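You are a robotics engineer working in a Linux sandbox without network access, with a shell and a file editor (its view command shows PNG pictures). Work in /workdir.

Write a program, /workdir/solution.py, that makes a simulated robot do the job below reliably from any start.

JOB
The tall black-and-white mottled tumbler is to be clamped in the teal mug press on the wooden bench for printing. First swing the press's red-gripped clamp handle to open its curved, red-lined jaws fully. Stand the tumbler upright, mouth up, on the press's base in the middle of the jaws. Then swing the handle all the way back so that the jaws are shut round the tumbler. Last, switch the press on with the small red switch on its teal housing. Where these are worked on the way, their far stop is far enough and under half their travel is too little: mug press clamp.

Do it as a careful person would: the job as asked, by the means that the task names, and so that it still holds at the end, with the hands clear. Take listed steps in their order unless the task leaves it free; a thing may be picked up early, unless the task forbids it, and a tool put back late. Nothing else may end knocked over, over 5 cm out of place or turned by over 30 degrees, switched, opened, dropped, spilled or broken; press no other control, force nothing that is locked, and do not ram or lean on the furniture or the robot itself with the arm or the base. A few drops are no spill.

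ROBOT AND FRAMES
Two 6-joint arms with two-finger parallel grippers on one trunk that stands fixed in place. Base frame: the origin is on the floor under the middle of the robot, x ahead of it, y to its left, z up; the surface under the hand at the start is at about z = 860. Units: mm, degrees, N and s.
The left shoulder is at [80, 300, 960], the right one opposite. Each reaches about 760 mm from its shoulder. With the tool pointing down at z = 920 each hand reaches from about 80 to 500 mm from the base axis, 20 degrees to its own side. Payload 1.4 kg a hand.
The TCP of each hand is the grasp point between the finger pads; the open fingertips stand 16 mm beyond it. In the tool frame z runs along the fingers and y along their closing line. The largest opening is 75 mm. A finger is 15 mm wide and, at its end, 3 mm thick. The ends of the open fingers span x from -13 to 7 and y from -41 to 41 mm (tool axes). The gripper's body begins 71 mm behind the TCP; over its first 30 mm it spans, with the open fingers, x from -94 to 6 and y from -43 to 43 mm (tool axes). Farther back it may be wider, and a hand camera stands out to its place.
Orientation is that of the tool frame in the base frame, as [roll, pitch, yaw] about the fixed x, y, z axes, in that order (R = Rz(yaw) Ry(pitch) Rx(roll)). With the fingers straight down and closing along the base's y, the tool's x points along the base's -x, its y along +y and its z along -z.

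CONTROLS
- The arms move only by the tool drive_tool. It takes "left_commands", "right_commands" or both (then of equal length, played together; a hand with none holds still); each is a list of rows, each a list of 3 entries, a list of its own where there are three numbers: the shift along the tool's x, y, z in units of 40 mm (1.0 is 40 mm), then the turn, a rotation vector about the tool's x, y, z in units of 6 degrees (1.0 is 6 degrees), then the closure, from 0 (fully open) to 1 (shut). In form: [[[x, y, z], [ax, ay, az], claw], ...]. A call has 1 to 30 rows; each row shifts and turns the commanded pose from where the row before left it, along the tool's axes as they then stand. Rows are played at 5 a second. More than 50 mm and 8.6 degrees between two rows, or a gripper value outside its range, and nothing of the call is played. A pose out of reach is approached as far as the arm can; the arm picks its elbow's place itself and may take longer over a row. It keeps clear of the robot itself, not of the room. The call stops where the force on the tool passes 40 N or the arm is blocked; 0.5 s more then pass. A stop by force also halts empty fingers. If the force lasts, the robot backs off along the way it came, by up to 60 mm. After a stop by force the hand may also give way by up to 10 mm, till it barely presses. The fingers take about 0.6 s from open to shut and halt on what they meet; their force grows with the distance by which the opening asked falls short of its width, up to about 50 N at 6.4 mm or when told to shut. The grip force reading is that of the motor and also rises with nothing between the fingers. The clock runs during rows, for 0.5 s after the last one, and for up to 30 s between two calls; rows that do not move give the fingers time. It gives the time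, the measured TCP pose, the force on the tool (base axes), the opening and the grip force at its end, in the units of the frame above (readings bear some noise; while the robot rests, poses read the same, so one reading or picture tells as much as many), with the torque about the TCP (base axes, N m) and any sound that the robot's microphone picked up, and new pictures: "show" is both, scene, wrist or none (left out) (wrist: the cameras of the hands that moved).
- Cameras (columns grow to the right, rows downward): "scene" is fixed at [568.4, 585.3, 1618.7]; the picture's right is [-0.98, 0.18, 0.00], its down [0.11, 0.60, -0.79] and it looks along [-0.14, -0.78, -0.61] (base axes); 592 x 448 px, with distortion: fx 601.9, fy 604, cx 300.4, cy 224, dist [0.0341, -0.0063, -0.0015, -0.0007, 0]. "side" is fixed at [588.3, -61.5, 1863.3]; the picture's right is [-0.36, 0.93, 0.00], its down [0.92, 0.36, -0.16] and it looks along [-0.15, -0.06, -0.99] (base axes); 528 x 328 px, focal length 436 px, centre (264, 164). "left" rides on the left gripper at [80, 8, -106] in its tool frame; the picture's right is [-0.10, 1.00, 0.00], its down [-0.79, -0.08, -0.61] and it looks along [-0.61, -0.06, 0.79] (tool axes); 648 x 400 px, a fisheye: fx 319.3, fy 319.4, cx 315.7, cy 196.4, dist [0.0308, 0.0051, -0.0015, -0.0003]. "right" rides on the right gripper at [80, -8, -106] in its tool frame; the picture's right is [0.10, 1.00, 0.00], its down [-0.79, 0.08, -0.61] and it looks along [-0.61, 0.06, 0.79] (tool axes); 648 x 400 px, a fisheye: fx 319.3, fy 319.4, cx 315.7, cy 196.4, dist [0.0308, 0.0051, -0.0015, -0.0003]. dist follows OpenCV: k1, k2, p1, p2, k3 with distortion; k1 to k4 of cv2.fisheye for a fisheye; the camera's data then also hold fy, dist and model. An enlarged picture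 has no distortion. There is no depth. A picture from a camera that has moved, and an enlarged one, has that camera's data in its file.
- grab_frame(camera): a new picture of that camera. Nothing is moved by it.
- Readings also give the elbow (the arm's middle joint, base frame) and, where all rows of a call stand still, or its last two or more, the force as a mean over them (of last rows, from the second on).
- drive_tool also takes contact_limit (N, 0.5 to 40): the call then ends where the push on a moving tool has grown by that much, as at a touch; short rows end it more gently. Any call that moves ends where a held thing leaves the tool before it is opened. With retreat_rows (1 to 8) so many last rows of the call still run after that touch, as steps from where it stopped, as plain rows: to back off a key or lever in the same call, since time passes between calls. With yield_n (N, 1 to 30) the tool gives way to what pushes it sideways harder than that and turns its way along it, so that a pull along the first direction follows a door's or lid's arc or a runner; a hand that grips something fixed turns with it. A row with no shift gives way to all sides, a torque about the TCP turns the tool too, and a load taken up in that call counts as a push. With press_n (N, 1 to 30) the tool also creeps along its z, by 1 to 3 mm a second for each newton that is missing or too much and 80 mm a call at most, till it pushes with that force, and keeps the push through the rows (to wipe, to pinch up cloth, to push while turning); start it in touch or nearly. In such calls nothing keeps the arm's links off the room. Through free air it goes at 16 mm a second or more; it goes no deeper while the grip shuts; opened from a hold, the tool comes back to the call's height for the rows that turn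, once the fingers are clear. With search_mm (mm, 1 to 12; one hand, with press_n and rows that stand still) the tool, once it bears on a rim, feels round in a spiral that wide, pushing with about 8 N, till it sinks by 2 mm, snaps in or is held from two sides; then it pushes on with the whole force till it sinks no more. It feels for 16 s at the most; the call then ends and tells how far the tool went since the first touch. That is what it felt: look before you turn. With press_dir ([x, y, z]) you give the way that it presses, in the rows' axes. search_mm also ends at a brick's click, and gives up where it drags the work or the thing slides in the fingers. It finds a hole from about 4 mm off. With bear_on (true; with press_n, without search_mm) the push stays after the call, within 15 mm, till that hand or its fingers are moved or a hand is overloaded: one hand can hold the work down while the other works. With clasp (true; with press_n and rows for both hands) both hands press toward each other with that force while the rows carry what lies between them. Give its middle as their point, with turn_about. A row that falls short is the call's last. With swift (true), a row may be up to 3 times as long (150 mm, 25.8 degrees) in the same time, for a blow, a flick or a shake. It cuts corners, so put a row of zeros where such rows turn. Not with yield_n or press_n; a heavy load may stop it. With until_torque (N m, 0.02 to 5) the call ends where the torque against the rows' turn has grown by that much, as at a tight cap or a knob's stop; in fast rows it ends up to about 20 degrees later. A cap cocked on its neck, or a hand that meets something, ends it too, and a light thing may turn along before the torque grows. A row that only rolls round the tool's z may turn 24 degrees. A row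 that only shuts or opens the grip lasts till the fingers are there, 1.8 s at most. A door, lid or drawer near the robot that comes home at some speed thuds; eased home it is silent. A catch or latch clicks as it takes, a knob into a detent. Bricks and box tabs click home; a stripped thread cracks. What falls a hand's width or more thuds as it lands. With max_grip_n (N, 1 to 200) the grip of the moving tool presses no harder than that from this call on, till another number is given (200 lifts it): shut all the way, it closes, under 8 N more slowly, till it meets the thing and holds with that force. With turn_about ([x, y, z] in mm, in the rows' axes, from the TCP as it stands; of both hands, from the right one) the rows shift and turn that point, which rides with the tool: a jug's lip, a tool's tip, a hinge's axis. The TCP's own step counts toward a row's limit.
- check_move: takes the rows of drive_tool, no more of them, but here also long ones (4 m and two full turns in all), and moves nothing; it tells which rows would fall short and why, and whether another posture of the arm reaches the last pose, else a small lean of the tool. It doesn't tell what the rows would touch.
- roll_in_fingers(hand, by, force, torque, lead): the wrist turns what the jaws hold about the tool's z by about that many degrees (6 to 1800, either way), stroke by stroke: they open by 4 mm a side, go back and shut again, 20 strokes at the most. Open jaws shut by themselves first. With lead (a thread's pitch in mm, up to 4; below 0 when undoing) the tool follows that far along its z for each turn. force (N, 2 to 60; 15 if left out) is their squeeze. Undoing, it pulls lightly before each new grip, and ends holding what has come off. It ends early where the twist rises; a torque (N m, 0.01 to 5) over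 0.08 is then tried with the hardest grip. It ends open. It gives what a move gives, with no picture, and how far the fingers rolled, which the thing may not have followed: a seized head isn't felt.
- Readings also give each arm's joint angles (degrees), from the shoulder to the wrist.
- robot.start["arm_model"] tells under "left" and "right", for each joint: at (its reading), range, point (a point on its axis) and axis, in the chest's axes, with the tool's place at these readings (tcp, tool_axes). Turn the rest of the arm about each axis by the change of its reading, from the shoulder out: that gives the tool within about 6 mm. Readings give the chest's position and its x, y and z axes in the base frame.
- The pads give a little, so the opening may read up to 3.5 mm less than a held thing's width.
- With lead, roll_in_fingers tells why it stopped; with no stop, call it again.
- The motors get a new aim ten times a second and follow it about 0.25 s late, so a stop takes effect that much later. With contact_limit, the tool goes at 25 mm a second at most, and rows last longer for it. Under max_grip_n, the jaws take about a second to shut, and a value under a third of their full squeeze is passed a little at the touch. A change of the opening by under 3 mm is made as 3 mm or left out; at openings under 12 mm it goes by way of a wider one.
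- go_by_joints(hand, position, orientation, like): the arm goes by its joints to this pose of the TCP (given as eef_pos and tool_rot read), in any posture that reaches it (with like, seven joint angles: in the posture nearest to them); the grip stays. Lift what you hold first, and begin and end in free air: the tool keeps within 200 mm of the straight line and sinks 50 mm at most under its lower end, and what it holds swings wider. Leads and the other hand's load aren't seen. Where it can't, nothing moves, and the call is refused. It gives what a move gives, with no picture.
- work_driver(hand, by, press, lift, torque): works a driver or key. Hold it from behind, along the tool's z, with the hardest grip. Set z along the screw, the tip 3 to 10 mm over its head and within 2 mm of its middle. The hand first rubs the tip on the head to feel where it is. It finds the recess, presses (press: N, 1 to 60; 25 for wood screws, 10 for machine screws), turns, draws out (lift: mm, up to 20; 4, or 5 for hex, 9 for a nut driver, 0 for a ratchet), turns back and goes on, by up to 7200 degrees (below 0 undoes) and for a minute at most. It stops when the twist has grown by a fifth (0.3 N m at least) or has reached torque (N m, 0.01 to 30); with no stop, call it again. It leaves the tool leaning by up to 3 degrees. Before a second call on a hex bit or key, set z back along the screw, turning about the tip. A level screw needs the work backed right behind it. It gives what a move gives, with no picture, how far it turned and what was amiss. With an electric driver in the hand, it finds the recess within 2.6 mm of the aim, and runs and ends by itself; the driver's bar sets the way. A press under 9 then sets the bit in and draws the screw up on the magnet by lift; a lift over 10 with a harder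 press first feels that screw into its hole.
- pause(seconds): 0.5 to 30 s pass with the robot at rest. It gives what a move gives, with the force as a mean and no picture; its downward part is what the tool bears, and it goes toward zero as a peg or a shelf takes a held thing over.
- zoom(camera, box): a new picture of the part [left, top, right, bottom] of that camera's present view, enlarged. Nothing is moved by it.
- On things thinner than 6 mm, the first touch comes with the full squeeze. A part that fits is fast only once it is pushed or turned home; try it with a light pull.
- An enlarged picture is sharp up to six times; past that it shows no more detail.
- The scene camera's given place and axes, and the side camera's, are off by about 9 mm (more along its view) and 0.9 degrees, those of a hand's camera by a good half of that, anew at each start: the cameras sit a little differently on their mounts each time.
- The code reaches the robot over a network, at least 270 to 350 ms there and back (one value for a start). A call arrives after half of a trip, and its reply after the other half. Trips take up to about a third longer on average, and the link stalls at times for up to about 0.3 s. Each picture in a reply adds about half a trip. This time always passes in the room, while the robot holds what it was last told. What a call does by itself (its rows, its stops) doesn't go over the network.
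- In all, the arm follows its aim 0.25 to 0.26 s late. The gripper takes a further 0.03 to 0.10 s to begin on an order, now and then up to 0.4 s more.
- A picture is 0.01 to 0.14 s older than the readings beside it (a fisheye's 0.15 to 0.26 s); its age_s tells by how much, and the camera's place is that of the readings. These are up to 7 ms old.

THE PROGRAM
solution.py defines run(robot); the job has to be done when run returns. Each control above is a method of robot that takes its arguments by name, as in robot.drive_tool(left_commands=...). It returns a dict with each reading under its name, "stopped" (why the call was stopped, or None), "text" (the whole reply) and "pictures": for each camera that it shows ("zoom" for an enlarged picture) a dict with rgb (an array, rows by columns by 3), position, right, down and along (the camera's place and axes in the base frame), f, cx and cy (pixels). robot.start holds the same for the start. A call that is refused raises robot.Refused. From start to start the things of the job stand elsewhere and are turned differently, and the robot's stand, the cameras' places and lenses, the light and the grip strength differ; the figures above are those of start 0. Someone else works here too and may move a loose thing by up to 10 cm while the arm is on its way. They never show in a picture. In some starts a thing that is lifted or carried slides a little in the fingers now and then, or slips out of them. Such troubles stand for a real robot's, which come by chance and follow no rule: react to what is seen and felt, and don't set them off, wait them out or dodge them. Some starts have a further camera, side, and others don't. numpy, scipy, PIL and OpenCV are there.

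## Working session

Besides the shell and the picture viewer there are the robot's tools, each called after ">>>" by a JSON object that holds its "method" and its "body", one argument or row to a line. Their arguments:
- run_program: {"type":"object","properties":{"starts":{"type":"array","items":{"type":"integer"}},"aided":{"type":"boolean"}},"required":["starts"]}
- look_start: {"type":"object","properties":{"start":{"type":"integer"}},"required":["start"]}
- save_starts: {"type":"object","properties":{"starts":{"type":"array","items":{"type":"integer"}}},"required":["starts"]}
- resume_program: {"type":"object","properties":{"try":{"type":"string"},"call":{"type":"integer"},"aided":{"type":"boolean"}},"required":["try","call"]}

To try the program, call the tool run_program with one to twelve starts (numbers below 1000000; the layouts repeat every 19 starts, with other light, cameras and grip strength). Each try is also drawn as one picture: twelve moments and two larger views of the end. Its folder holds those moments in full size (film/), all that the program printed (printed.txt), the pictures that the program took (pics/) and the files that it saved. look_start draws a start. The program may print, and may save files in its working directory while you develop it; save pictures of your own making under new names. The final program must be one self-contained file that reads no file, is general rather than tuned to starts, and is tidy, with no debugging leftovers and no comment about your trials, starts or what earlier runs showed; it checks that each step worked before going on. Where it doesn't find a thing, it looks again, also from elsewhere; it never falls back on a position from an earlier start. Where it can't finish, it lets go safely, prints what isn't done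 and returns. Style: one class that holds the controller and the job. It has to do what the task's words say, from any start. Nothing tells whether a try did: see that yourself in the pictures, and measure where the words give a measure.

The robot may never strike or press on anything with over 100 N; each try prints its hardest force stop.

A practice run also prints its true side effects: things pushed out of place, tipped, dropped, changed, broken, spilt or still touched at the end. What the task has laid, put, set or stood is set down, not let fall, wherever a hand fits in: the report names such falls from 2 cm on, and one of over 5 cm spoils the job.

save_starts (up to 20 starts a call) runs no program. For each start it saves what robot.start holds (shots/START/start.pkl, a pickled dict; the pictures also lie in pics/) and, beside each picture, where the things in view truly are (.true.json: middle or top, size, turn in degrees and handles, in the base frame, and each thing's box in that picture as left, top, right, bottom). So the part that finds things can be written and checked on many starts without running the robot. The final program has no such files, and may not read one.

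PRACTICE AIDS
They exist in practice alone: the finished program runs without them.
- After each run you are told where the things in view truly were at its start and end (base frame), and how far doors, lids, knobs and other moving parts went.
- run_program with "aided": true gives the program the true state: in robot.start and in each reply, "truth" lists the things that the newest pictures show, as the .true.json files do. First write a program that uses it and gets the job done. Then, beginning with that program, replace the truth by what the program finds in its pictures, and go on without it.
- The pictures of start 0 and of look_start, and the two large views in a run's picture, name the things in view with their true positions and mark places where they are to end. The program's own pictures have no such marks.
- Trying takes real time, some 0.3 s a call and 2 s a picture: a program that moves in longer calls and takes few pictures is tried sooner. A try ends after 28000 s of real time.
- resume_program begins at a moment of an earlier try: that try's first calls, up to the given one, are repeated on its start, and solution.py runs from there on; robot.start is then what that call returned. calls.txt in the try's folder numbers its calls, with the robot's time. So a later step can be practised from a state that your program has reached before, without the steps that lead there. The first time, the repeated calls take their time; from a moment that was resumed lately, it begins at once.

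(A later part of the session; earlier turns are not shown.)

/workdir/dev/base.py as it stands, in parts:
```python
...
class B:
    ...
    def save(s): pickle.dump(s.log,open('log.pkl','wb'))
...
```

>>> {"method": "run_program", "body": {
  "starts": [1000,1001,1002,1003,1004,1005,1006,1007,1008,1009]
}}

```text
start 1000: the program ran to its end; ended at 260 s after 104 calls; force stops 0; side effects: none; picture: runs/024_start1000/film.png
truly, at the start (base frame, mm): mug press clamp middle [613.0, -125.0, 928.0], turned to 0.0 degrees (shut 0.0, open 40.0); tall tumbler middle [393.0, -64.0, 965.0], turned 149.0 degrees; mug press cuff top [640.0, -160.0, 882.0], turned -90.0 degrees; mug press power switch middle [560.0, -288.0, 912.0], turned to -0.0 degrees (shut 0.0, open 44.0); jar candle middle [497.0, 412.0, 900.0], turned -12.0 degrees; craft paint bottle middle [585.0, 370.0, 907.0], turned -160.0 degrees; badge blank middle [440.0, 100.0, 864.0], turned 90.0 degrees; craft bench column 3 top drawer middle [542.0, 275.0, 706.0], slid to 0.0 (shut 0.0, open 410.0); badge blank middle [515.0, 100.0, 864.0], turned 90.0 degrees; craft bench column 4 top drawer middle [547.0, -171.0, 727.0], slid to 0.0 (shut 0.0, open 410.0); badge press middle [635.0, 230.0, 922.0], turned -90.0 degrees; mug press middle [660.0, -200.0, 935.0], turned -90.0 degrees; badge blank middle [590.0, 100.0, 864.0], turned 90.0 degrees; twine spool middle [667.0, 389.0, 890.0], turned -154.0 degrees; tag engraver start button middle [564.0, 550.0, 913.0], slid to -0.0 (shut 0.0, open 3.0); badge press lever middle [691.0, 230.0, 1084.0], turned to -0.0 degrees (shut 0.0, open 65.0)
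truly, at the end (base frame, mm): mug press clamp middle [612.0, -126.0, 928.0], turned to 0.0 degrees (shut 0.0, open 40.0); tall tumbler middle [640.0, -166.0, 987.0], turned 127.0 degrees; mug press cuff top [639.0, -160.0, 882.0], turned -90.0 degrees; mug press power switch middle [560.0, -289.0, 920.0], turned to 44.0 degrees (shut 0.0, open 44.0); jar candle middle [497.0, 412.0, 900.0], turned -12.0 degrees; craft paint bottle middle [585.0, 370.0, 907.0], turned -160.0 degrees; badge blank middle [440.0, 100.0, 864.0], turned 90.0 degrees; craft bench column 3 top drawer middle [542.0, 275.0, 706.0], slid to 0.0 (shut 0.0, open 410.0); badge blank middle [515.0, 100.0, 864.0], turned 90.0 degrees; badge press middle [635.0, 230.0, 922.0], turned -90.0 degrees; badge blank middle [590.0, 100.0, 864.0], turned 90.0 degrees; twine spool middle [667.0, 389.0, 890.0], turned -154.0 degrees; tag engraver start button middle [564.0, 550.0, 913.0], slid to -0.0 (shut 0.0, open 3.0); badge press lever middle [691.0, 230.0, 1084.0], turned to -0.0 degrees (shut 0.0, open 65.0); pet tag middle [430.0, 660.0, 861.0], turned -90.0 degrees; mug press middle [659.0, -200.0, 935.0], turned -90.0 degrees
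truly, parts that move: mug press clamp turns from 0 (shut) to 40 (open) degrees: 0 at the start, 0 to 40 on the way, 0 at the end; mug press power switch turns from 0 (shut) to 44 (open) degrees: -0 at the start, -0 to 44 on the way, 44 at the end; craft bench column 3 top drawer slides from 0 (shut) to 410 (open) mm: 0 at the start, 0 to 0 on the way, 0 at the end; craft bench column 4 top drawer slides from 0 (shut) to 410 (open) mm: 0 at the start, 0 to 0 on the way, 0 at the end; tag engraver start button slides from 0 (shut) to 3 (open) mm: -0 at the start, -0 to -0 on the way, -0 at the end; badge press lever turns from 0 (shut) to 65 (open) degrees: -0 at the start, -0 to -0 on the way, -0 at the end
The tumbler is clamped in the press, and the press is on.

start 1001: the program ran to its end; ended at 272 s after 109 calls; force stops 0; side effects: none; picture: runs/024_start1001/film.png
truly, at the start (base frame, mm): mug press clamp middle [663.0, -125.0, 928.0], turned to 0.0 degrees (shut 0.0, open 40.0); tall tumbler middle [460.0, -138.0, 965.0], turned 58.0 degrees; mug press cuff top [690.0, -160.0, 882.0], turned -90.0 degrees; mug press power switch middle [610.0, -288.0, 912.0], turned to -0.0 degrees (shut 0.0, open 44.0); jar candle middle [547.0, 412.0, 900.0], turned -12.0 degrees; badge blank middle [490.0, 100.0, 864.0], turned 90.0 degrees; craft paint bottle middle [635.0, 370.0, 907.0], turned -160.0 degrees; badge blank middle [565.0, 100.0, 864.0], turned 90.0 degrees; craft bench column 3 top drawer middle [592.0, 275.0, 706.0], slid to 0.0 (shut 0.0, open 410.0); craft bench column 4 top drawer middle [597.0, -171.0, 727.0], slid to 0.0 (shut 0.0, open 410.0); badge press middle [685.0, 230.0, 922.0], turned -90.0 degrees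; badge blank middle [640.0, 100.0, 864.0], turned 90.0 degrees; mug press middle [710.0, -200.0, 935.0], turned -90.0 degrees; twine spool middle [717.0, 389.0, 890.0], turned -154.0 degrees; tag engraver start button middle [614.0, 550.0, 913.0], slid to -0.0 (shut 0.0, open 3.0); pet tag middle [480.0, 660.0, 861.0], turned -90.0 degrees
truly, at the end (base frame, mm): mug press clamp middle [663.0, -126.0, 928.0], turned to 0.0 degrees (shut 0.0, open 40.0); tall tumbler middle [693.0, -166.0, 987.0], turned 49.0 degrees; mug press cuff top [690.0, -160.0, 882.0], turned -90.0 degrees; mug press power switch middle [610.0, -288.0, 920.0], turned to 44.0 degrees (shut 0.0, open 44.0); jar candle middle [547.0, 412.0, 900.0], turned -12.0 degrees; badge blank middle [490.0, 100.0, 864.0], turned 90.0 degrees; craft paint bottle middle [635.0, 370.0, 907.0], turned -160.0 degrees; badge blank middle [565.0, 100.0, 864.0], turned 90.0 degrees; craft bench column 3 top drawer middle [592.0, 275.0, 706.0], slid to 0.0 (shut 0.0, open 410.0); badge press middle [685.0, 230.0, 922.0], turned -90.0 degrees; badge blank middle [640.0, 100.0, 864.0], turned 90.0 degrees; twine spool middle [717.0, 389.0, 890.0], turned -154.0 degrees; tag engraver start button middle [614.0, 550.0, 913.0], slid to -0.0 (shut 0.0, open 3.0); pet tag middle [480.0, 660.0, 861.0], turned -90.0 degrees; badge press lever middle [741.0, 230.0, 1084.0], turned to -0.0 degrees (shut 0.0, open 65.0); craft bench column 3 second drawer middle [592.0, 275.0, 523.0], slid to 0.0 (shut 0.0, open 410.0)
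truly, parts that move: mug press clamp turns from 0 (shut) to 40 (open) degrees: 0 at the start, 0 to 40 on the way, 0 at the end; mug press power switch turns from 0 (shut) to 44 (open) degrees: -0 at the start, -0 to 44 on the way, 44 at the end; craft bench column 3 top drawer slides from 0 (shut) to 410 (open) mm: 0 at the start, 0 to 0 on the way, 0 at the end; craft bench column 4 top drawer slides from 0 (shut) to 410 (open) mm: 0 at the start, 0 to 0 on the way, 0 at the end; tag engraver start button slides from 0 (shut) to 3 (open) mm: -0 at the start, -0 to -0 on the way, -0 at the end; badge press lever turns from 0 (shut) to 65 (open) degrees: -0 at the start, -0 to -0 on the way, -0 at the end; craft bench column 3 second drawer slides from 0 (shut) to 410 (open) mm: 0 at the start, 0 to 0 on the way, 0 at the end
The tumbler is clamped in the press, and the press is on.

start 1002: the program ran to its end; ended at 258 s after 100 calls; force stops 0; side effects: none; picture: runs/024_start1002/film.png
truly, at the start (base frame, mm): mug press clamp middle [663.0, -125.0, 928.0], turned to 0.0 degrees (shut 0.0, open 40.0); tall tumbler middle [502.0, -140.0, 965.0], turned 3.0 degrees; mug press cuff top [690.0, -160.0, 882.0], turned -90.0 degrees; mug press power switch middle [610.0, -288.0, 912.0], turned to -0.0 degrees (shut 0.0, open 44.0); jar candle middle [547.0, 412.0, 900.0], turned -12.0 degrees; badge blank middle [490.0, 100.0, 864.0], turned 90.0 degrees; craft paint bottle middle [635.0, 370.0, 907.0], turned -160.0 degrees; badge blank middle [565.0, 100.0, 864.0], turned 90.0 degrees; craft bench column 3 top drawer middle [592.0, 275.0, 706.0], slid to 0.0 (shut 0.0, open 410.0); craft bench column 4 top drawer middle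 [597.0, -171.0, 727.0], slid to 0.0 (shut 0.0, open 410.0); badge press middle [685.0, 230.0, 922.0], turned -90.0 degrees; badge blank middle [640.0, 100.0, 864.0], turned 90.0 degrees; mug press middle [710.0, -200.0, 935.0], turned -90.0 degrees; tag engraver start button middle [614.0, 550.0, 913.0], slid to -0.0 (shut 0.0, open 3.0); twine spool middle [717.0, 389.0, 890.0], turned -154.0 degrees; pet tag middle [480.0, 660.0, 861.0], turned -90.0 degrees
truly, at the end (base frame, mm): mug press clamp middle [663.0, -126.0, 928.0], turned to 0.0 degrees (shut 0.0, open 40.0); tall tumbler middle [692.0, -166.0, 987.0], turned -7.0 degrees; mug press cuff top [690.0, -160.0, 882.0], turned -90.0 degrees; mug press power switch middle [610.0, -288.0, 920.0], turned to 44.0 degrees (shut 0.0, open 44.0); jar candle middle [547.0, 412.0, 900.0], turned -12.0 degrees; badge blank middle [490.0, 100.0, 864.0], turned 90.0 degrees; craft paint bottle middle [635.0, 370.0, 907.0], turned -160.0 degrees; badge blank middle [565.0, 100.0, 864.0], turned 90.0 degrees; craft bench column 3 top drawer middle [592.0, 275.0, 706.0], slid to 0.0 (shut 0.0, open 410.0); badge press middle [685.0, 230.0, 922.0], turned -90.0 degrees; badge blank middle [640.0, 100.0, 864.0], turned 90.0 degrees; tag engraver start button middle [614.0, 550.0, 913.0], slid to -0.0 (shut 0.0, open 3.0); twine spool middle [717.0, 389.0, 890.0], turned -154.0 degrees; pet tag middle [480.0, 660.0, 861.0], turned -90.0 degrees; badge press lever middle [741.0, 230.0, 1084.0], turned to -0.0 degrees (shut 0.0, open 65.0); craft bench column 3 second drawer middle [592.0, 275.0, 523.0], slid to 0.0 (shut 0.0, open 410.0)
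truly, parts that move: mug press clamp turns from 0 (shut) to 40 (open) degrees: 0 at the start, 0 to 40 on the way, 0 at the end; mug press power switch turns from 0 (shut) to 44 (open) degrees: -0 at the start, -0 to 44 on the way, 44 at the end; craft bench column 3 top drawer slides from 0 (shut) to 410 (open) mm: 0 at the start, 0 to 0 on the way, 0 at the end; craft bench column 4 top drawer slides from 0 (shut) to 410 (open) mm: 0 at the start, 0 to 0 on the way, 0 at the end; tag engraver start button slides from 0 (shut) to 3 (open) mm: -0 at the start, -0 to -0 on the way, -0 at the end; badge press lever turns from 0 (shut) to 65 (open) degrees: -0 at the start, -0 to -0 on the way, -0 at the end; craft bench column 3 second drawer slides from 0 (shut) to 410 (open) mm: 0 at the start, 0 to 0 on the way, 0 at the end
The tumbler is clamped in the press, and the press is on.

start 1003: the program ran to its end; ended at 255 s after 106 calls; force stops 0; side effects: none; picture: runs/024_start1003/film.png
truly, at the start (base frame, mm): mug press clamp middle [613.0, -125.0, 928.0], turned to 0.0 degrees (shut 0.0, open 40.0); tall tumbler middle [486.0, -130.0, 965.0], turned -13.0 degrees; mug press cuff top [640.0, -160.0, 882.0], turned -90.0 degrees; mug press power switch middle [560.0, -288.0, 912.0], turned to -0.0 degrees (shut 0.0, open 44.0); jar candle middle [497.0, 412.0, 900.0], turned -12.0 degrees; craft paint bottle middle [585.0, 370.0, 907.0], turned -160.0 degrees; badge blank middle [440.0, 100.0, 864.0], turned 90.0 degrees; craft bench column 3 top drawer middle [542.0, 275.0, 706.0], slid to 0.0 (shut 0.0, open 410.0); badge blank middle [515.0, 100.0, 864.0], turned 90.0 degrees; craft bench column 4 top drawer middle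 [547.0, -171.0, 727.0], slid to 0.0 (shut 0.0, open 410.0); badge press middle [635.0, 230.0, 922.0], turned -90.0 degrees; mug press middle [660.0, -200.0, 935.0], turned -90.0 degrees; badge blank middle [590.0, 100.0, 864.0], turned 90.0 degrees; twine spool middle [667.0, 389.0, 890.0], turned -154.0 degrees; tag engraver start button middle [564.0, 550.0, 913.0], slid to -0.0 (shut 0.0, open 3.0); pet tag middle [430.0, 660.0, 861.0], turned -90.0 degrees
truly, at the end (base frame, mm): mug press clamp middle [613.0, -126.0, 928.0], turned to 0.0 degrees (shut 0.0, open 40.0); tall tumbler middle [641.0, -166.0, 987.0], turned -20.0 degrees; mug press cuff top [640.0, -160.0, 882.0], turned -90.0 degrees; mug press power switch middle [560.0, -288.0, 920.0], turned to 44.0 degrees (shut 0.0, open 44.0); jar candle middle [497.0, 412.0, 900.0], turned -12.0 degrees; craft paint bottle middle [585.0, 370.0, 907.0], turned -160.0 degrees; badge blank middle [440.0, 100.0, 864.0], turned 90.0 degrees; craft bench column 3 top drawer middle [542.0, 275.0, 706.0], slid to 0.0 (shut 0.0, open 410.0); badge blank middle [515.0, 100.0, 864.0], turned 90.0 degrees; badge press middle [635.0, 230.0, 922.0], turned -90.0 degrees; badge blank middle [590.0, 100.0, 864.0], turned 90.0 degrees; twine spool middle [667.0, 389.0, 890.0], turned -154.0 degrees; tag engraver start button middle [564.0, 550.0, 913.0], slid to -0.0 (shut 0.0, open 3.0); pet tag middle [430.0, 660.0, 861.0], turned -90.0 degrees; badge press lever middle [691.0, 230.0, 1084.0], turned to -0.0 degrees (shut 0.0, open 65.0); mug press middle [660.0, -200.0, 935.0], turned -90.0 degrees
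truly, parts that move: mug press clamp turns from 0 (shut) to 40 (open) degrees: 0 at the start, 0 to 40 on the way, 0 at the end; mug press power switch turns from 0 (shut) to 44 (open) degrees: -0 at the start, -0 to 44 on the way, 44 at the end; craft bench column 3 top drawer slides from 0 (shut) to 410 (open) mm: 0 at the start, 0 to 0 on the way, 0 at the end; craft bench column 4 top drawer slides from 0 (shut) to 410 (open) mm: 0 at the start, 0 to 0 on the way, 0 at the end; tag engraver start button slides from 0 (shut) to 3 (open) mm: -0 at the start, -0 to -0 on the way, -0 at the end; badge press lever turns from 0 (shut) to 65 (open) degrees: -0 at the start, -0 to -0 on the way, -0 at the end
The tumbler is clamped in the press, and the press is on.

start 1004: the program ran to its end; ended at 250 s after 104 calls; force stops 0; side effects: none; picture: runs/024_start1004/film.png
truly, at the start (base frame, mm): mug press clamp middle [613.0, -125.0, 928.0], turned to 0.0 degrees (shut 0.0, open 40.0); tall tumbler middle [443.0, -192.0, 965.0], turned -81.0 degrees; mug press cuff top [640.0, -160.0, 882.0], turned -90.0 degrees; mug press power switch middle [560.0, -288.0, 912.0], turned to -0.0 degrees (shut 0.0, open 44.0); jar candle middle [497.0, 412.0, 900.0], turned -12.0 degrees; craft paint bottle middle [585.0, 370.0, 907.0], turned -160.0 degrees; badge blank middle [440.0, 100.0, 864.0], turned 90.0 degrees; badge blank middle [515.0, 100.0, 864.0], turned 90.0 degrees; craft bench column 3 top drawer middle [542.0, 275.0, 706.0], slid to 0.0 (shut 0.0, open 410.0); craft bench column 4 top drawer middle [547.0, -171.0, 727.0], slid to 0.0 (shut 0.0, open 410.0); badge press middle [635.0, 230.0, 922.0], turned -90.0 degrees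; mug press middle [660.0, -200.0, 935.0], turned -90.0 degrees; badge blank middle [590.0, 100.0, 864.0], turned 90.0 degrees; twine spool middle [667.0, 389.0, 890.0], turned -154.0 degrees; tag engraver start button middle [564.0, 550.0, 913.0], slid to -0.0 (shut 0.0, open 3.0); badge press lever middle [691.0, 230.0, 1084.0], turned to -0.0 degrees (shut 0.0, open 65.0)
truly, at the end (base frame, mm): mug press clamp middle [613.0, -125.0, 928.0], turned to 0.0 degrees (shut 0.0, open 40.0); tall tumbler middle [643.0, -166.0, 987.0], turned -82.0 degrees; mug press cuff top [640.0, -160.0, 882.0], turned -90.0 degrees; mug press power switch middle [560.0, -288.0, 920.0], turned to 44.0 degrees (shut 0.0, open 44.0); jar candle middle [497.0, 412.0, 900.0], turned -12.0 degrees; craft paint bottle middle [585.0, 370.0, 907.0], turned -160.0 degrees; badge blank middle [440.0, 100.0, 864.0], turned 90.0 degrees; badge blank middle [515.0, 100.0, 864.0], turned 90.0 degrees; craft bench column 3 top drawer middle [542.0, 275.0, 706.0], slid to 0.0 (shut 0.0, open 410.0); badge press middle [635.0, 230.0, 922.0], turned -90.0 degrees; badge blank middle [590.0, 100.0, 864.0], turned 90.0 degrees; twine spool middle [667.0, 389.0, 890.0], turned -154.0 degrees; tag engraver start button middle [564.0, 550.0, 913.0], slid to -0.0 (shut 0.0, open 3.0); badge press lever middle [691.0, 230.0, 1084.0], turned to -0.0 degrees (shut 0.0, open 65.0); mug press middle [660.0, -200.0, 935.0], turned -90.0 degrees; craft bench column 3 second drawer middle [542.0, 275.0, 523.0], slid to 0.0 (shut 0.0, open 410.0)
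truly, parts that move: mug press clamp turns from 0 (shut) to 40 (open) degrees: 0 at the start, 0 to 40 on the way, 0 at the end; mug press power switch turns from 0 (shut) to 44 (open) degrees: -0 at the start, -0 to 44 on the way, 44 at the end; craft bench column 3 top drawer slides from 0 (shut) to 410 (open) mm: 0 at the start, 0 to 0 on the way, 0 at the end; craft bench column 4 top drawer slides from 0 (shut) to 410 (open) mm: 0 at the start, 0 to 0 on the way, 0 at the end; tag engraver start button slides from 0 (shut) to 3 (open) mm: -0 at the start, -0 to -0 on the way, -0 at the end; badge press lever turns from 0 (shut) to 65 (open) degrees: -0 at the start, -0 to -0 on the way, -0 at the end; craft bench column 3 second drawer slides from 0 (shut) to 410 (open) mm: 0 at the start, 0 to 0 on the way, 0 at the end
The tumbler is clamped in the press, and the press is on.

start 1005: the program ran to its end; ended at 309 s after 124 calls; force stops 0; side effects: none; picture: runs/024_start1005/film.png
truly, at the start (base frame, mm): mug press clamp middle [613.0, -125.0, 928.0], turned to 0.0 degrees (shut 0.0, open 40.0); tall tumbler middle [478.0, -211.0, 965.0], turned -47.0 degrees; mug press cuff top [640.0, -160.0, 882.0], turned -90.0 degrees; mug press power switch middle [560.0, -288.0, 912.0], turned to -0.0 degrees (shut 0.0, open 44.0); jar candle middle [497.0, 412.0, 900.0], turned -12.0 degrees; craft paint bottle middle [585.0, 370.0, 907.0], turned -160.0 degrees; badge blank middle [440.0, 100.0, 864.0], turned 90.0 degrees; craft bench column 3 top drawer middle [542.0, 275.0, 706.0], slid to 0.0 (shut 0.0, open 410.0); badge blank middle [515.0, 100.0, 864.0], turned 90.0 degrees; badge press middle [635.0, 230.0, 922.0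], turned -90.0 degrees; badge blank middle [590.0, 100.0, 864.0], turned 90.0 degrees; twine spool middle [667.0, 389.0, 890.0], turned -154.0 degrees; tag engraver start button middle [564.0, 550.0, 913.0], slid to -0.0 (shut 0.0, open 3.0); craft bench column 4 top drawer middle [547.0, -171.0, 727.0], slid to 0.0 (shut 0.0, open 410.0); pet tag middle [430.0, 660.0, 861.0], turned -90.0 degrees; mug press middle [660.0, -200.0, 935.0], turned -90.0 degrees
truly, at the end (base frame, mm): mug press clamp middle [613.0, -126.0, 928.0], turned to 0.0 degrees (shut 0.0, open 40.0); tall tumbler middle [642.0, -166.0, 987.0], turned -36.0 degrees; mug press cuff top [640.0, -160.0, 882.0], turned -90.0 degrees; mug press power switch middle [560.0, -288.0, 920.0], turned to 44.0 degrees (shut 0.0, open 44.0); jar candle middle [497.0, 412.0, 900.0], turned -12.0 degrees; craft paint bottle middle [585.0, 370.0, 907.0], turned -160.0 degrees; badge blank middle [440.0, 100.0, 864.0], turned 90.0 degrees; craft bench column 3 top drawer middle [542.0, 275.0, 706.0], slid to 0.0 (shut 0.0, open 410.0); badge blank middle [515.0, 100.0, 864.0], turned 90.0 degrees; badge press middle [635.0, 230.0, 922.0], turned -90.0 degrees; badge blank middle [590.0, 100.0, 864.0], turned 90.0 degrees; twine spool middle [667.0, 389.0, 890.0], turned -154.0 degrees; tag engraver start button middle [564.0, 550.0, 913.0], slid to -0.0 (shut 0.0, open 3.0); pet tag middle [430.0, 660.0, 861.0], turned -90.0 degrees; badge press lever middle [691.0, 230.0, 1084.0], turned to -0.0 degrees (shut 0.0, open 65.0); mug press middle [660.0, -200.0, 935.0], turned -90.0 degrees
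truly, parts that move: mug press clamp turns from 0 (shut) to 40 (open) degrees: 0 at the start, 0 to 40 on the way, 0 at the end; mug press power switch turns from 0 (shut) to 44 (open) degrees: -0 at the start, -0 to 44 on the way, 44 at the end; craft bench column 3 top drawer slides from 0 (shut) to 410 (open) mm: 0 at the start, 0 to 0 on the way, 0 at the end; tag engraver start button slides from 0 (shut) to 3 (open) mm: -0 at the start, -0 to -0 on the way, -0 at the end; craft bench column 4 top drawer slides from 0 (shut) to 410 (open) mm: 0 at the start, 0 to 0 on the way, 0 at the end; badge press lever turns from 0 (shut) to 65 (open) degrees: -0 at the start, -0 to -0 on the way, -0 at the end
The tumbler is clamped in the press, and the press is on.

start 1006: the program ran to its end; ended at 254 s after 101 calls; force stops 0; side effects: none; picture: runs/024_start1006/film.png
truly, at the start (base frame, mm): mug press clamp middle [663.0, -125.0, 928.0], turned to 0.0 degrees (shut 0.0, open 40.0); tall tumbler middle [551.0, -236.0, 965.0], turned 177.0 degrees; mug press cuff top [690.0, -160.0, 882.0], turned -90.0 degrees; mug press power switch middle [610.0, -288.0, 912.0], turned to -0.0 degrees (shut 0.0, open 44.0); jar candle middle [547.0, 412.0, 900.0], turned -12.0 degrees; badge blank middle [490.0, 100.0, 864.0], turned 90.0 degrees; craft paint bottle middle [635.0, 370.0, 907.0], turned -160.0 degrees; badge blank middle [565.0, 100.0, 864.0], turned 90.0 degrees; craft bench column 3 top drawer middle [592.0, 275.0, 706.0], slid to 0.0 (shut 0.0, open 410.0); badge press middle [685.0, 230.0, 922.0], turned -90.0 degrees; badge blank middle [640.0, 100.0, 864.0], turned 90.0 degrees; twine spool middle [717.0, 389.0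, 890.0], turned -154.0 degrees; tag engraver start button middle [614.0, 550.0, 913.0], slid to -0.0 (shut 0.0, open 3.0); craft bench column 4 top drawer middle [597.0, -171.0, 727.0], slid to 0.0 (shut 0.0, open 410.0); pet tag middle [480.0, 660.0, 861.0], turned -90.0 degrees; badge press lever middle [741.0, 230.0, 1084.0], turned to -0.0 degrees (shut 0.0, open 65.0)
truly, at the end (base frame, mm): mug press clamp middle [663.0, -126.0, 928.0], turned to 0.0 degrees (shut 0.0, open 40.0); tall tumbler middle [692.0, -167.0, 987.0], turned -178.0 degrees; mug press cuff top [690.0, -160.0, 882.0], turned -90.0 degrees; mug press power switch middle [610.0, -288.0, 920.0], turned to 44.0 degrees (shut 0.0, open 44.0); jar candle middle [547.0, 412.0, 900.0], turned -12.0 degrees; badge blank middle [490.0, 100.0, 864.0], turned 90.0 degrees; craft paint bottle middle [635.0, 370.0, 907.0], turned -160.0 degrees; badge blank middle [565.0, 100.0, 864.0], turned 90.0 degrees; craft bench column 3 top drawer middle [592.0, 275.0, 706.0], slid to 0.0 (shut 0.0, open 410.0); badge press middle [685.0, 230.0, 922.0], turned -90.0 degrees; badge blank middle [640.0, 100.0, 864.0], turned 90.0 degrees; twine spool middle [717.0, 389.0, 890.0], turned -154.0 degrees; tag engraver start button middle [614.0, 550.0, 913.0], slid to -0.0 (shut 0.0, open 3.0); pet tag middle [480.0, 660.0, 861.0], turned -90.0 degrees; badge press lever middle [741.0, 230.0, 1084.0], turned to -0.0 degrees (shut 0.0, open 65.0); craft bench column 3 second drawer middle [592.0, 275.0, 523.0], slid to 0.0 (shut 0.0, open 410.0)
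truly, parts that move: mug press clamp turns from 0 (shut) to 40 (open) degrees: 0 at the start, 0 to 40 on the way, 0 at the end; mug press power switch turns from 0 (shut) to 44 (open) degrees: -0 at the start, -0 to 44 on the way, 44 at the end; craft bench column 3 top drawer slides from 0 (shut) to 410 (open) mm: 0 at the start, 0 to 0 on the way, 0 at the end; tag engraver start button slides from 0 (shut) to 3 (open) mm: -0 at the start, -0 to -0 on the way, -0 at the end; craft bench column 4 top drawer slides from 0 (shut) to 410 (open) mm: 0 at the start, 0 to 0 on the way, 0 at the end; badge press lever turns from 0 (shut) to 65 (open) degrees: -0 at the start, -0 to -0 on the way, -0 at the end; craft bench column 3 second drawer slides from 0 (shut) to 410 (open) mm: 0 at the start, 0 to 0 on the way, 0 at the end
The tumbler is clamped in the press, and the press is on.

start 1007: the program ran to its end; ended at 243 s after 99 calls; force stops 0; side effects: none; picture: runs/024_start1007/film.png
truly, at the start (base frame, mm): mug press clamp middle [663.0, -125.0, 928.0], turned to 0.0 degrees (shut 0.0, open 40.0); tall tumbler middle [467.0, -26.0, 965.0], turned -40.0 degrees; mug press cuff top [690.0, -160.0, 882.0], turned -90.0 degrees; mug press power switch middle [610.0, -288.0, 912.0], turned to -0.0 degrees (shut 0.0, open 44.0); jar candle middle [547.0, 412.0, 900.0], turned -12.0 degrees; badge blank middle [490.0, 100.0, 864.0], turned 90.0 degrees; craft paint bottle middle [635.0, 370.0, 907.0], turned -160.0 degrees; badge blank middle [565.0, 100.0, 864.0], turned 90.0 degrees; craft bench column 3 top drawer middle [592.0, 275.0, 706.0], slid to 0.0 (shut 0.0, open 410.0); craft bench column 4 top drawer middle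 [597.0, -171.0, 727.0], slid to 0.0 (shut 0.0, open 410.0); badge press middle [685.0, 230.0, 922.0], turned -90.0 degrees; badge blank middle [640.0, 100.0, 864.0], turned 90.0 degrees; mug press middle [710.0, -200.0, 935.0], turned -90.0 degrees; tag engraver start button middle [614.0, 550.0, 913.0], slid to -0.0 (shut 0.0, open 3.0); twine spool middle [717.0, 389.0, 890.0], turned -154.0 degrees; pet tag middle [480.0, 660.0, 861.0], turned -90.0 degrees
truly, at the end (base frame, mm): mug press clamp middle [663.0, -126.0, 928.0], turned to 0.0 degrees (shut 0.0, open 40.0); tall tumbler middle [691.0, -165.0, 987.0], turned -59.0 degrees; mug press cuff top [690.0, -160.0, 882.0], turned -90.0 degrees; mug press power switch middle [610.0, -288.0, 920.0], turned to 44.0 degrees (shut 0.0, open 44.0); jar candle middle [547.0, 412.0, 900.0], turned -12.0 degrees; badge blank middle [490.0, 100.0, 864.0], turned 90.0 degrees; craft paint bottle middle [635.0, 370.0, 907.0], turned -160.0 degrees; badge blank middle [565.0, 100.0, 864.0], turned 90.0 degrees; craft bench column 3 top drawer middle [592.0, 275.0, 706.0], slid to 0.0 (shut 0.0, open 410.0); badge press middle [685.0, 230.0, 922.0], turned -90.0 degrees; badge blank middle [640.0, 100.0, 864.0], turned 90.0 degrees; tag engraver start button middle [614.0, 550.0, 913.0], slid to -0.0 (shut 0.0, open 3.0); twine spool middle [717.0, 389.0, 890.0], turned -154.0 degrees; pet tag middle [480.0, 660.0, 861.0], turned -90.0 degrees; badge press lever middle [741.0, 230.0, 1084.0], turned to -0.0 degrees (shut 0.0, open 65.0); craft bench column 3 second drawer middle [592.0, 275.0, 523.0], slid to 0.0 (shut 0.0, open 410.0)
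truly, parts that move: mug press clamp turns from 0 (shut) to 40 (open) degrees: 0 at the start, 0 to 40 on the way, 0 at the end; mug press power switch turns from 0 (shut) to 44 (open) degrees: -0 at the start, -0 to 44 on the way, 44 at the end; craft bench column 3 top drawer slides from 0 (shut) to 410 (open) mm: 0 at the start, 0 to 0 on the way, 0 at the end; craft bench column 4 top drawer slides from 0 (shut) to 410 (open) mm: 0 at the start, 0 to 0 on the way, 0 at the end; tag engraver start button slides from 0 (shut) to 3 (open) mm: -0 at the start, -0 to -0 on the way, -0 at the end; badge press lever turns from 0 (shut) to 65 (open) degrees: -0 at the start, -0 to -0 on the way, -0 at the end; craft bench column 3 second drawer slides from 0 (shut) to 410 (open) mm: 0 at the start, 0 to 0 on the way, 0 at the end
The tumbler is clamped in the press, and the press is on.

start 1008: the program ran to its end; ended at 255 s after 102 calls; force stops 0; side effects: none; picture: runs/024_start1008/film.png
truly, at the start (base frame, mm): mug press clamp middle [613.0, -125.0, 928.0], turned to 0.0 degrees (shut 0.0, open 40.0); tall tumbler middle [458.0, -238.0, 965.0], turned 12.0 degrees; mug press cuff top [640.0, -160.0, 882.0], turned -90.0 degrees; mug press power switch middle [560.0, -288.0, 912.0], turned to -0.0 degrees (shut 0.0, open 44.0); jar candle middle [497.0, 412.0, 900.0], turned -12.0 degrees; craft paint bottle middle [585.0, 370.0, 907.0], turned -160.0 degrees; badge blank middle [440.0, 100.0, 864.0], turned 90.0 degrees; badge blank middle [515.0, 100.0, 864.0], turned 90.0 degrees; badge press middle [635.0, 230.0, 922.0], turned -90.0 degrees; badge blank middle [590.0, 100.0, 864.0], turned 90.0 degrees; twine spool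 middle [667.0, 389.0, 890.0], turned -154.0 degrees; tag engraver start button middle [564.0, 550.0, 913.0], slid to -0.0 (shut 0.0, open 3.0); cat treat box middle [592.0, -626.0, 925.0], turned 106.0 degrees; mug press middle [660.0, -200.0, 935.0], turned -90.0 degrees; craft bench column 4 top drawer middle [547.0, -171.0, 727.0], slid to 0.0 (shut 0.0, open 410.0); badge press lever middle [691.0, 230.0, 1084.0], turned to -0.0 degrees (shut 0.0, open 65.0)
truly, at the end (base frame, mm): mug press clamp middle [613.0, -126.0, 928.0], turned to 0.0 degrees (shut 0.0, open 40.0); tall tumbler middle [642.0, -165.0, 987.0], turned 15.0 degrees; mug press cuff top [640.0, -160.0, 882.0], turned -90.0 degrees; mug press power switch middle [560.0, -288.0, 920.0], turned to 44.0 degrees (shut 0.0, open 44.0); jar candle middle [497.0, 412.0, 900.0], turned -12.0 degrees; craft paint bottle middle [585.0, 370.0, 907.0], turned -160.0 degrees; badge blank middle [440.0, 100.0, 864.0], turned 90.0 degrees; craft bench column 3 top drawer middle [542.0, 275.0, 706.0], slid to 0.0 (shut 0.0, open 410.0); badge blank middle [515.0, 100.0, 864.0], turned 90.0 degrees; badge press middle [635.0, 230.0, 922.0], turned -90.0 degrees; badge blank middle [590.0, 100.0, 864.0], turned 90.0 degrees; twine spool middle [667.0, 389.0, 890.0], turned -154.0 degrees; tag engraver start button middle [564.0, 550.0, 913.0], slid to -0.0 (shut 0.0, open 3.0); badge press lever middle [691.0, 230.0, 1084.0], turned to -0.0 degrees (shut 0.0, open 65.0); pet tag middle [430.0, 660.0, 861.0], turned -90.0 degrees; mug press middle [660.0, -200.0, 935.0], turned -90.0 degrees
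truly, parts that move: mug press clamp turns from 0 (shut) to 40 (open) degrees: 0 at the start, 0 to 40 on the way, 0 at the end; mug press power switch turns from 0 (shut) to 44 (open) degrees: -0 at the start, -0 to 44 on the way, 44 at the end; tag engraver start button slides from 0 (shut) to 3 (open) mm: -0 at the start, -0 to -0 on the way, -0 at the end; craft bench column 4 top drawer slides from 0 (shut) to 410 (open) mm: 0 at the start, 0 to 0 on the way, 0 at the end; badge press lever turns from 0 (shut) to 65 (open) degrees: -0 at the start, -0 to -0 on the way, -0 at the end; craft bench column 3 top drawer slides from 0 (shut) to 410 (open) mm: 0 at the start, 0 to 0 on the way, 0 at the end
The tumbler is clamped in the press, and the press is on.

start 1009: the program ran to its end; ended at 256 s after 102 calls; force stops 0; side effects: none; picture: runs/024_start1009/film.png
truly, at the start (base frame, mm): mug press clamp middle [613.0, -125.0, 928.0], turned to 0.0 degrees (shut 0.0, open 40.0); tall tumbler middle [374.0, -159.0, 965.0], turned -113.0 degrees; mug press cuff top [640.0, -160.0, 882.0], turned -90.0 degrees; mug press power switch middle [560.0, -288.0, 912.0], turned to -0.0 degrees (shut 0.0, open 44.0); jar candle middle [497.0, 412.0, 900.0], turned -12.0 degrees; craft paint bottle middle [585.0, 370.0, 907.0], turned -160.0 degrees; badge blank middle [440.0, 100.0, 864.0], turned 90.0 degrees; craft bench column 3 top drawer middle [542.0, 275.0, 706.0], slid to 0.0 (shut 0.0, open 410.0); badge blank middle [515.0, 100.0, 864.0], turned 90.0 degrees; craft bench column 4 top drawer middle [547.0, -171.0, 727.0], slid to 0.0 (shut 0.0, open 410.0); badge press middle [635.0, 230.0, 922.0], turned -90.0 degrees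; mug press middle [660.0, -200.0, 935.0], turned -90.0 degrees; badge blank middle [590.0, 100.0, 864.0], turned 90.0 degrees; twine spool middle [667.0, 389.0, 890.0], turned -154.0 degrees; tag engraver start button middle [564.0, 550.0, 913.0], slid to -0.0 (shut 0.0, open 3.0); badge press lever middle [691.0, 230.0, 1084.0], turned to -0.0 degrees (shut 0.0, open 65.0)
truly, at the end (base frame, mm): mug press clamp middle [612.0, -126.0, 928.0], turned to 0.0 degrees (shut 0.0, open 40.0); tall tumbler middle [640.0, -166.0, 987.0], turned -119.0 degrees; mug press cuff top [639.0, -160.0, 882.0], turned -90.0 degrees; mug press power switch middle [560.0, -289.0, 920.0], turned to 44.0 degrees (shut 0.0, open 44.0); jar candle middle [497.0, 412.0, 900.0], turned -12.0 degrees; craft paint bottle middle [585.0, 370.0, 907.0], turned -160.0 degrees; badge blank middle [440.0, 100.0, 864.0], turned 90.0 degrees; craft bench column 3 top drawer middle [542.0, 275.0, 706.0], slid to 0.0 (shut 0.0, open 410.0); badge blank middle [515.0, 100.0, 864.0], turned 90.0 degrees; badge press middle [635.0, 230.0, 922.0], turned -90.0 degrees; badge blank middle [590.0, 100.0, 864.0], turned 90.0 degrees; twine spool middle [667.0, 389.0, 890.0], turned -154.0 degrees; tag engraver start button middle [564.0, 550.0, 913.0], slid to -0.0 (shut 0.0, open 3.0); badge press lever middle [691.0, 230.0, 1084.0], turned to -0.0 degrees (shut 0.0, open 65.0); pet tag middle [430.0, 660.0, 861.0], turned -90.0 degrees; mug press middle [659.0, -200.0, 935.0], turned -90.0 degrees
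truly, parts that move: mug press clamp turns from 0 (shut) to 40 (open) degrees: 0 at the start, 0 to 40 on the way, 0 at the end; mug press power switch turns from 0 (shut) to 44 (open) degrees: -0 at the start, -0 to 44 on the way, 44 at the end; craft bench column 3 top drawer slides from 0 (shut) to 410 (open) mm: 0 at the start, 0 to 0 on the way, 0 at the end; craft bench column 4 top drawer slides from 0 (shut) to 410 (open) mm: 0 at the start, 0 to 0 on the way, 0 at the end; tag engraver start button slides from 0 (shut) to 3 (open) mm: -0 at the start, -0 to -0 on the way, -0 at the end; badge press lever turns from 0 (shut) to 65 (open) degrees: -0 at the start, -0 to -0 on the way, -0 at the end
The tumbler is clamped in the press, and the press is on.
```

View /workdir/runs/024_start1005/film.png

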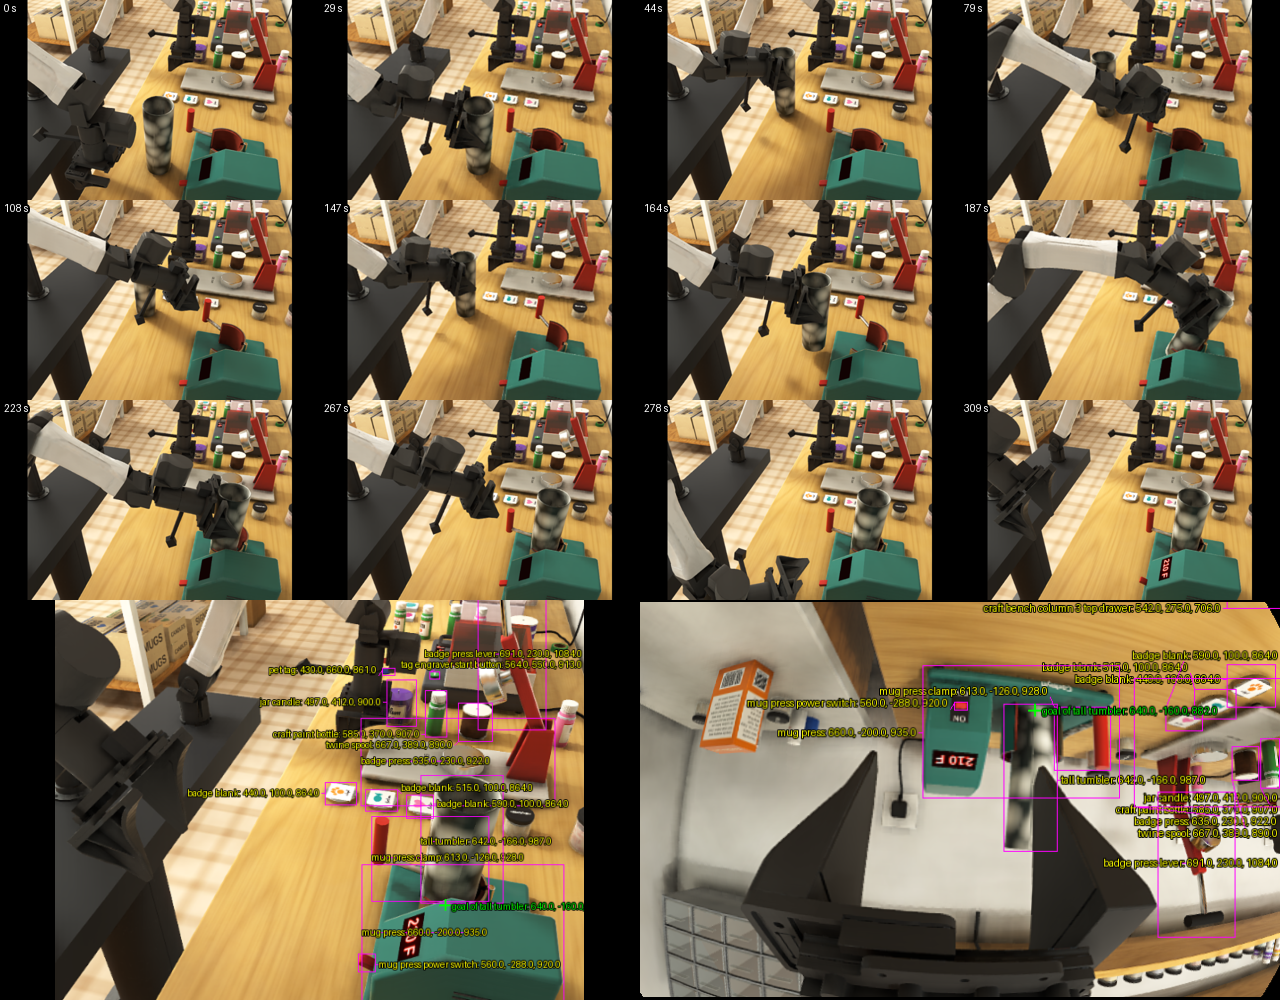

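```bash
cd /workdir && cp solution.py solution_clean_v6.py && rm -rf src_v6 && cp -r src src_v6 && ls runs/024_start1005 runs/024_start1005/film && cat dev/mont.py
```

```text
runs/024_start1005:
calls.txt
film
film.png
pics
printed.txt
solution.py

runs/024_start1005/film:
00_0s.png
01_29s.png
02_44s.png
03_79s.png
04_108s.png
05_147s.png
06_164s.png
07_187s.png
08_223s.png
09_267s.png
10_278s.png
11_309s.png
import sys
from PIL import Image
out=sys.argv[1]; cols=int(sys.argv[2]); fs=sys.argv[3:]
ims=[Image.open(f).convert('RGB') for f in fs]
w=max(i.width for i in ims); h=max(i.height for i in ims)
W=Image.new('RGB',(w*cols,h*((len(ims)+cols-1)//cols)))
for k,i in enumerate(ims): W.paste(i,((k%cols)*w,(k//cols)*h))
W.save(out)
```

```bash
cd /workdir && python - <<'E'
from PIL import Image
import glob
fs=[sorted(glob.glob('runs/024_start%d/film/11_*.png'%s))[0] for s in range(1000,1010)]
ims=[Image.open(f).convert('RGB') for f in fs]
print([i.size for i in ims])
W=Image.new('RGB',(5*330,2*300))
for k,i in enumerate(ims):
    i.thumbnail((400,300)); w,h=i.size
    W.paste(i.crop((max(0,w-330),0,w,h)),((k%5)*330,(k//5)*300))
W.save('dev/ends024.png')
E
```

```text
[(640, 400), (640, 400), (640, 400), (640, 400), (640, 400), (640, 400), (640, 400), (640, 400), (640, 400), (640, 400)]
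```

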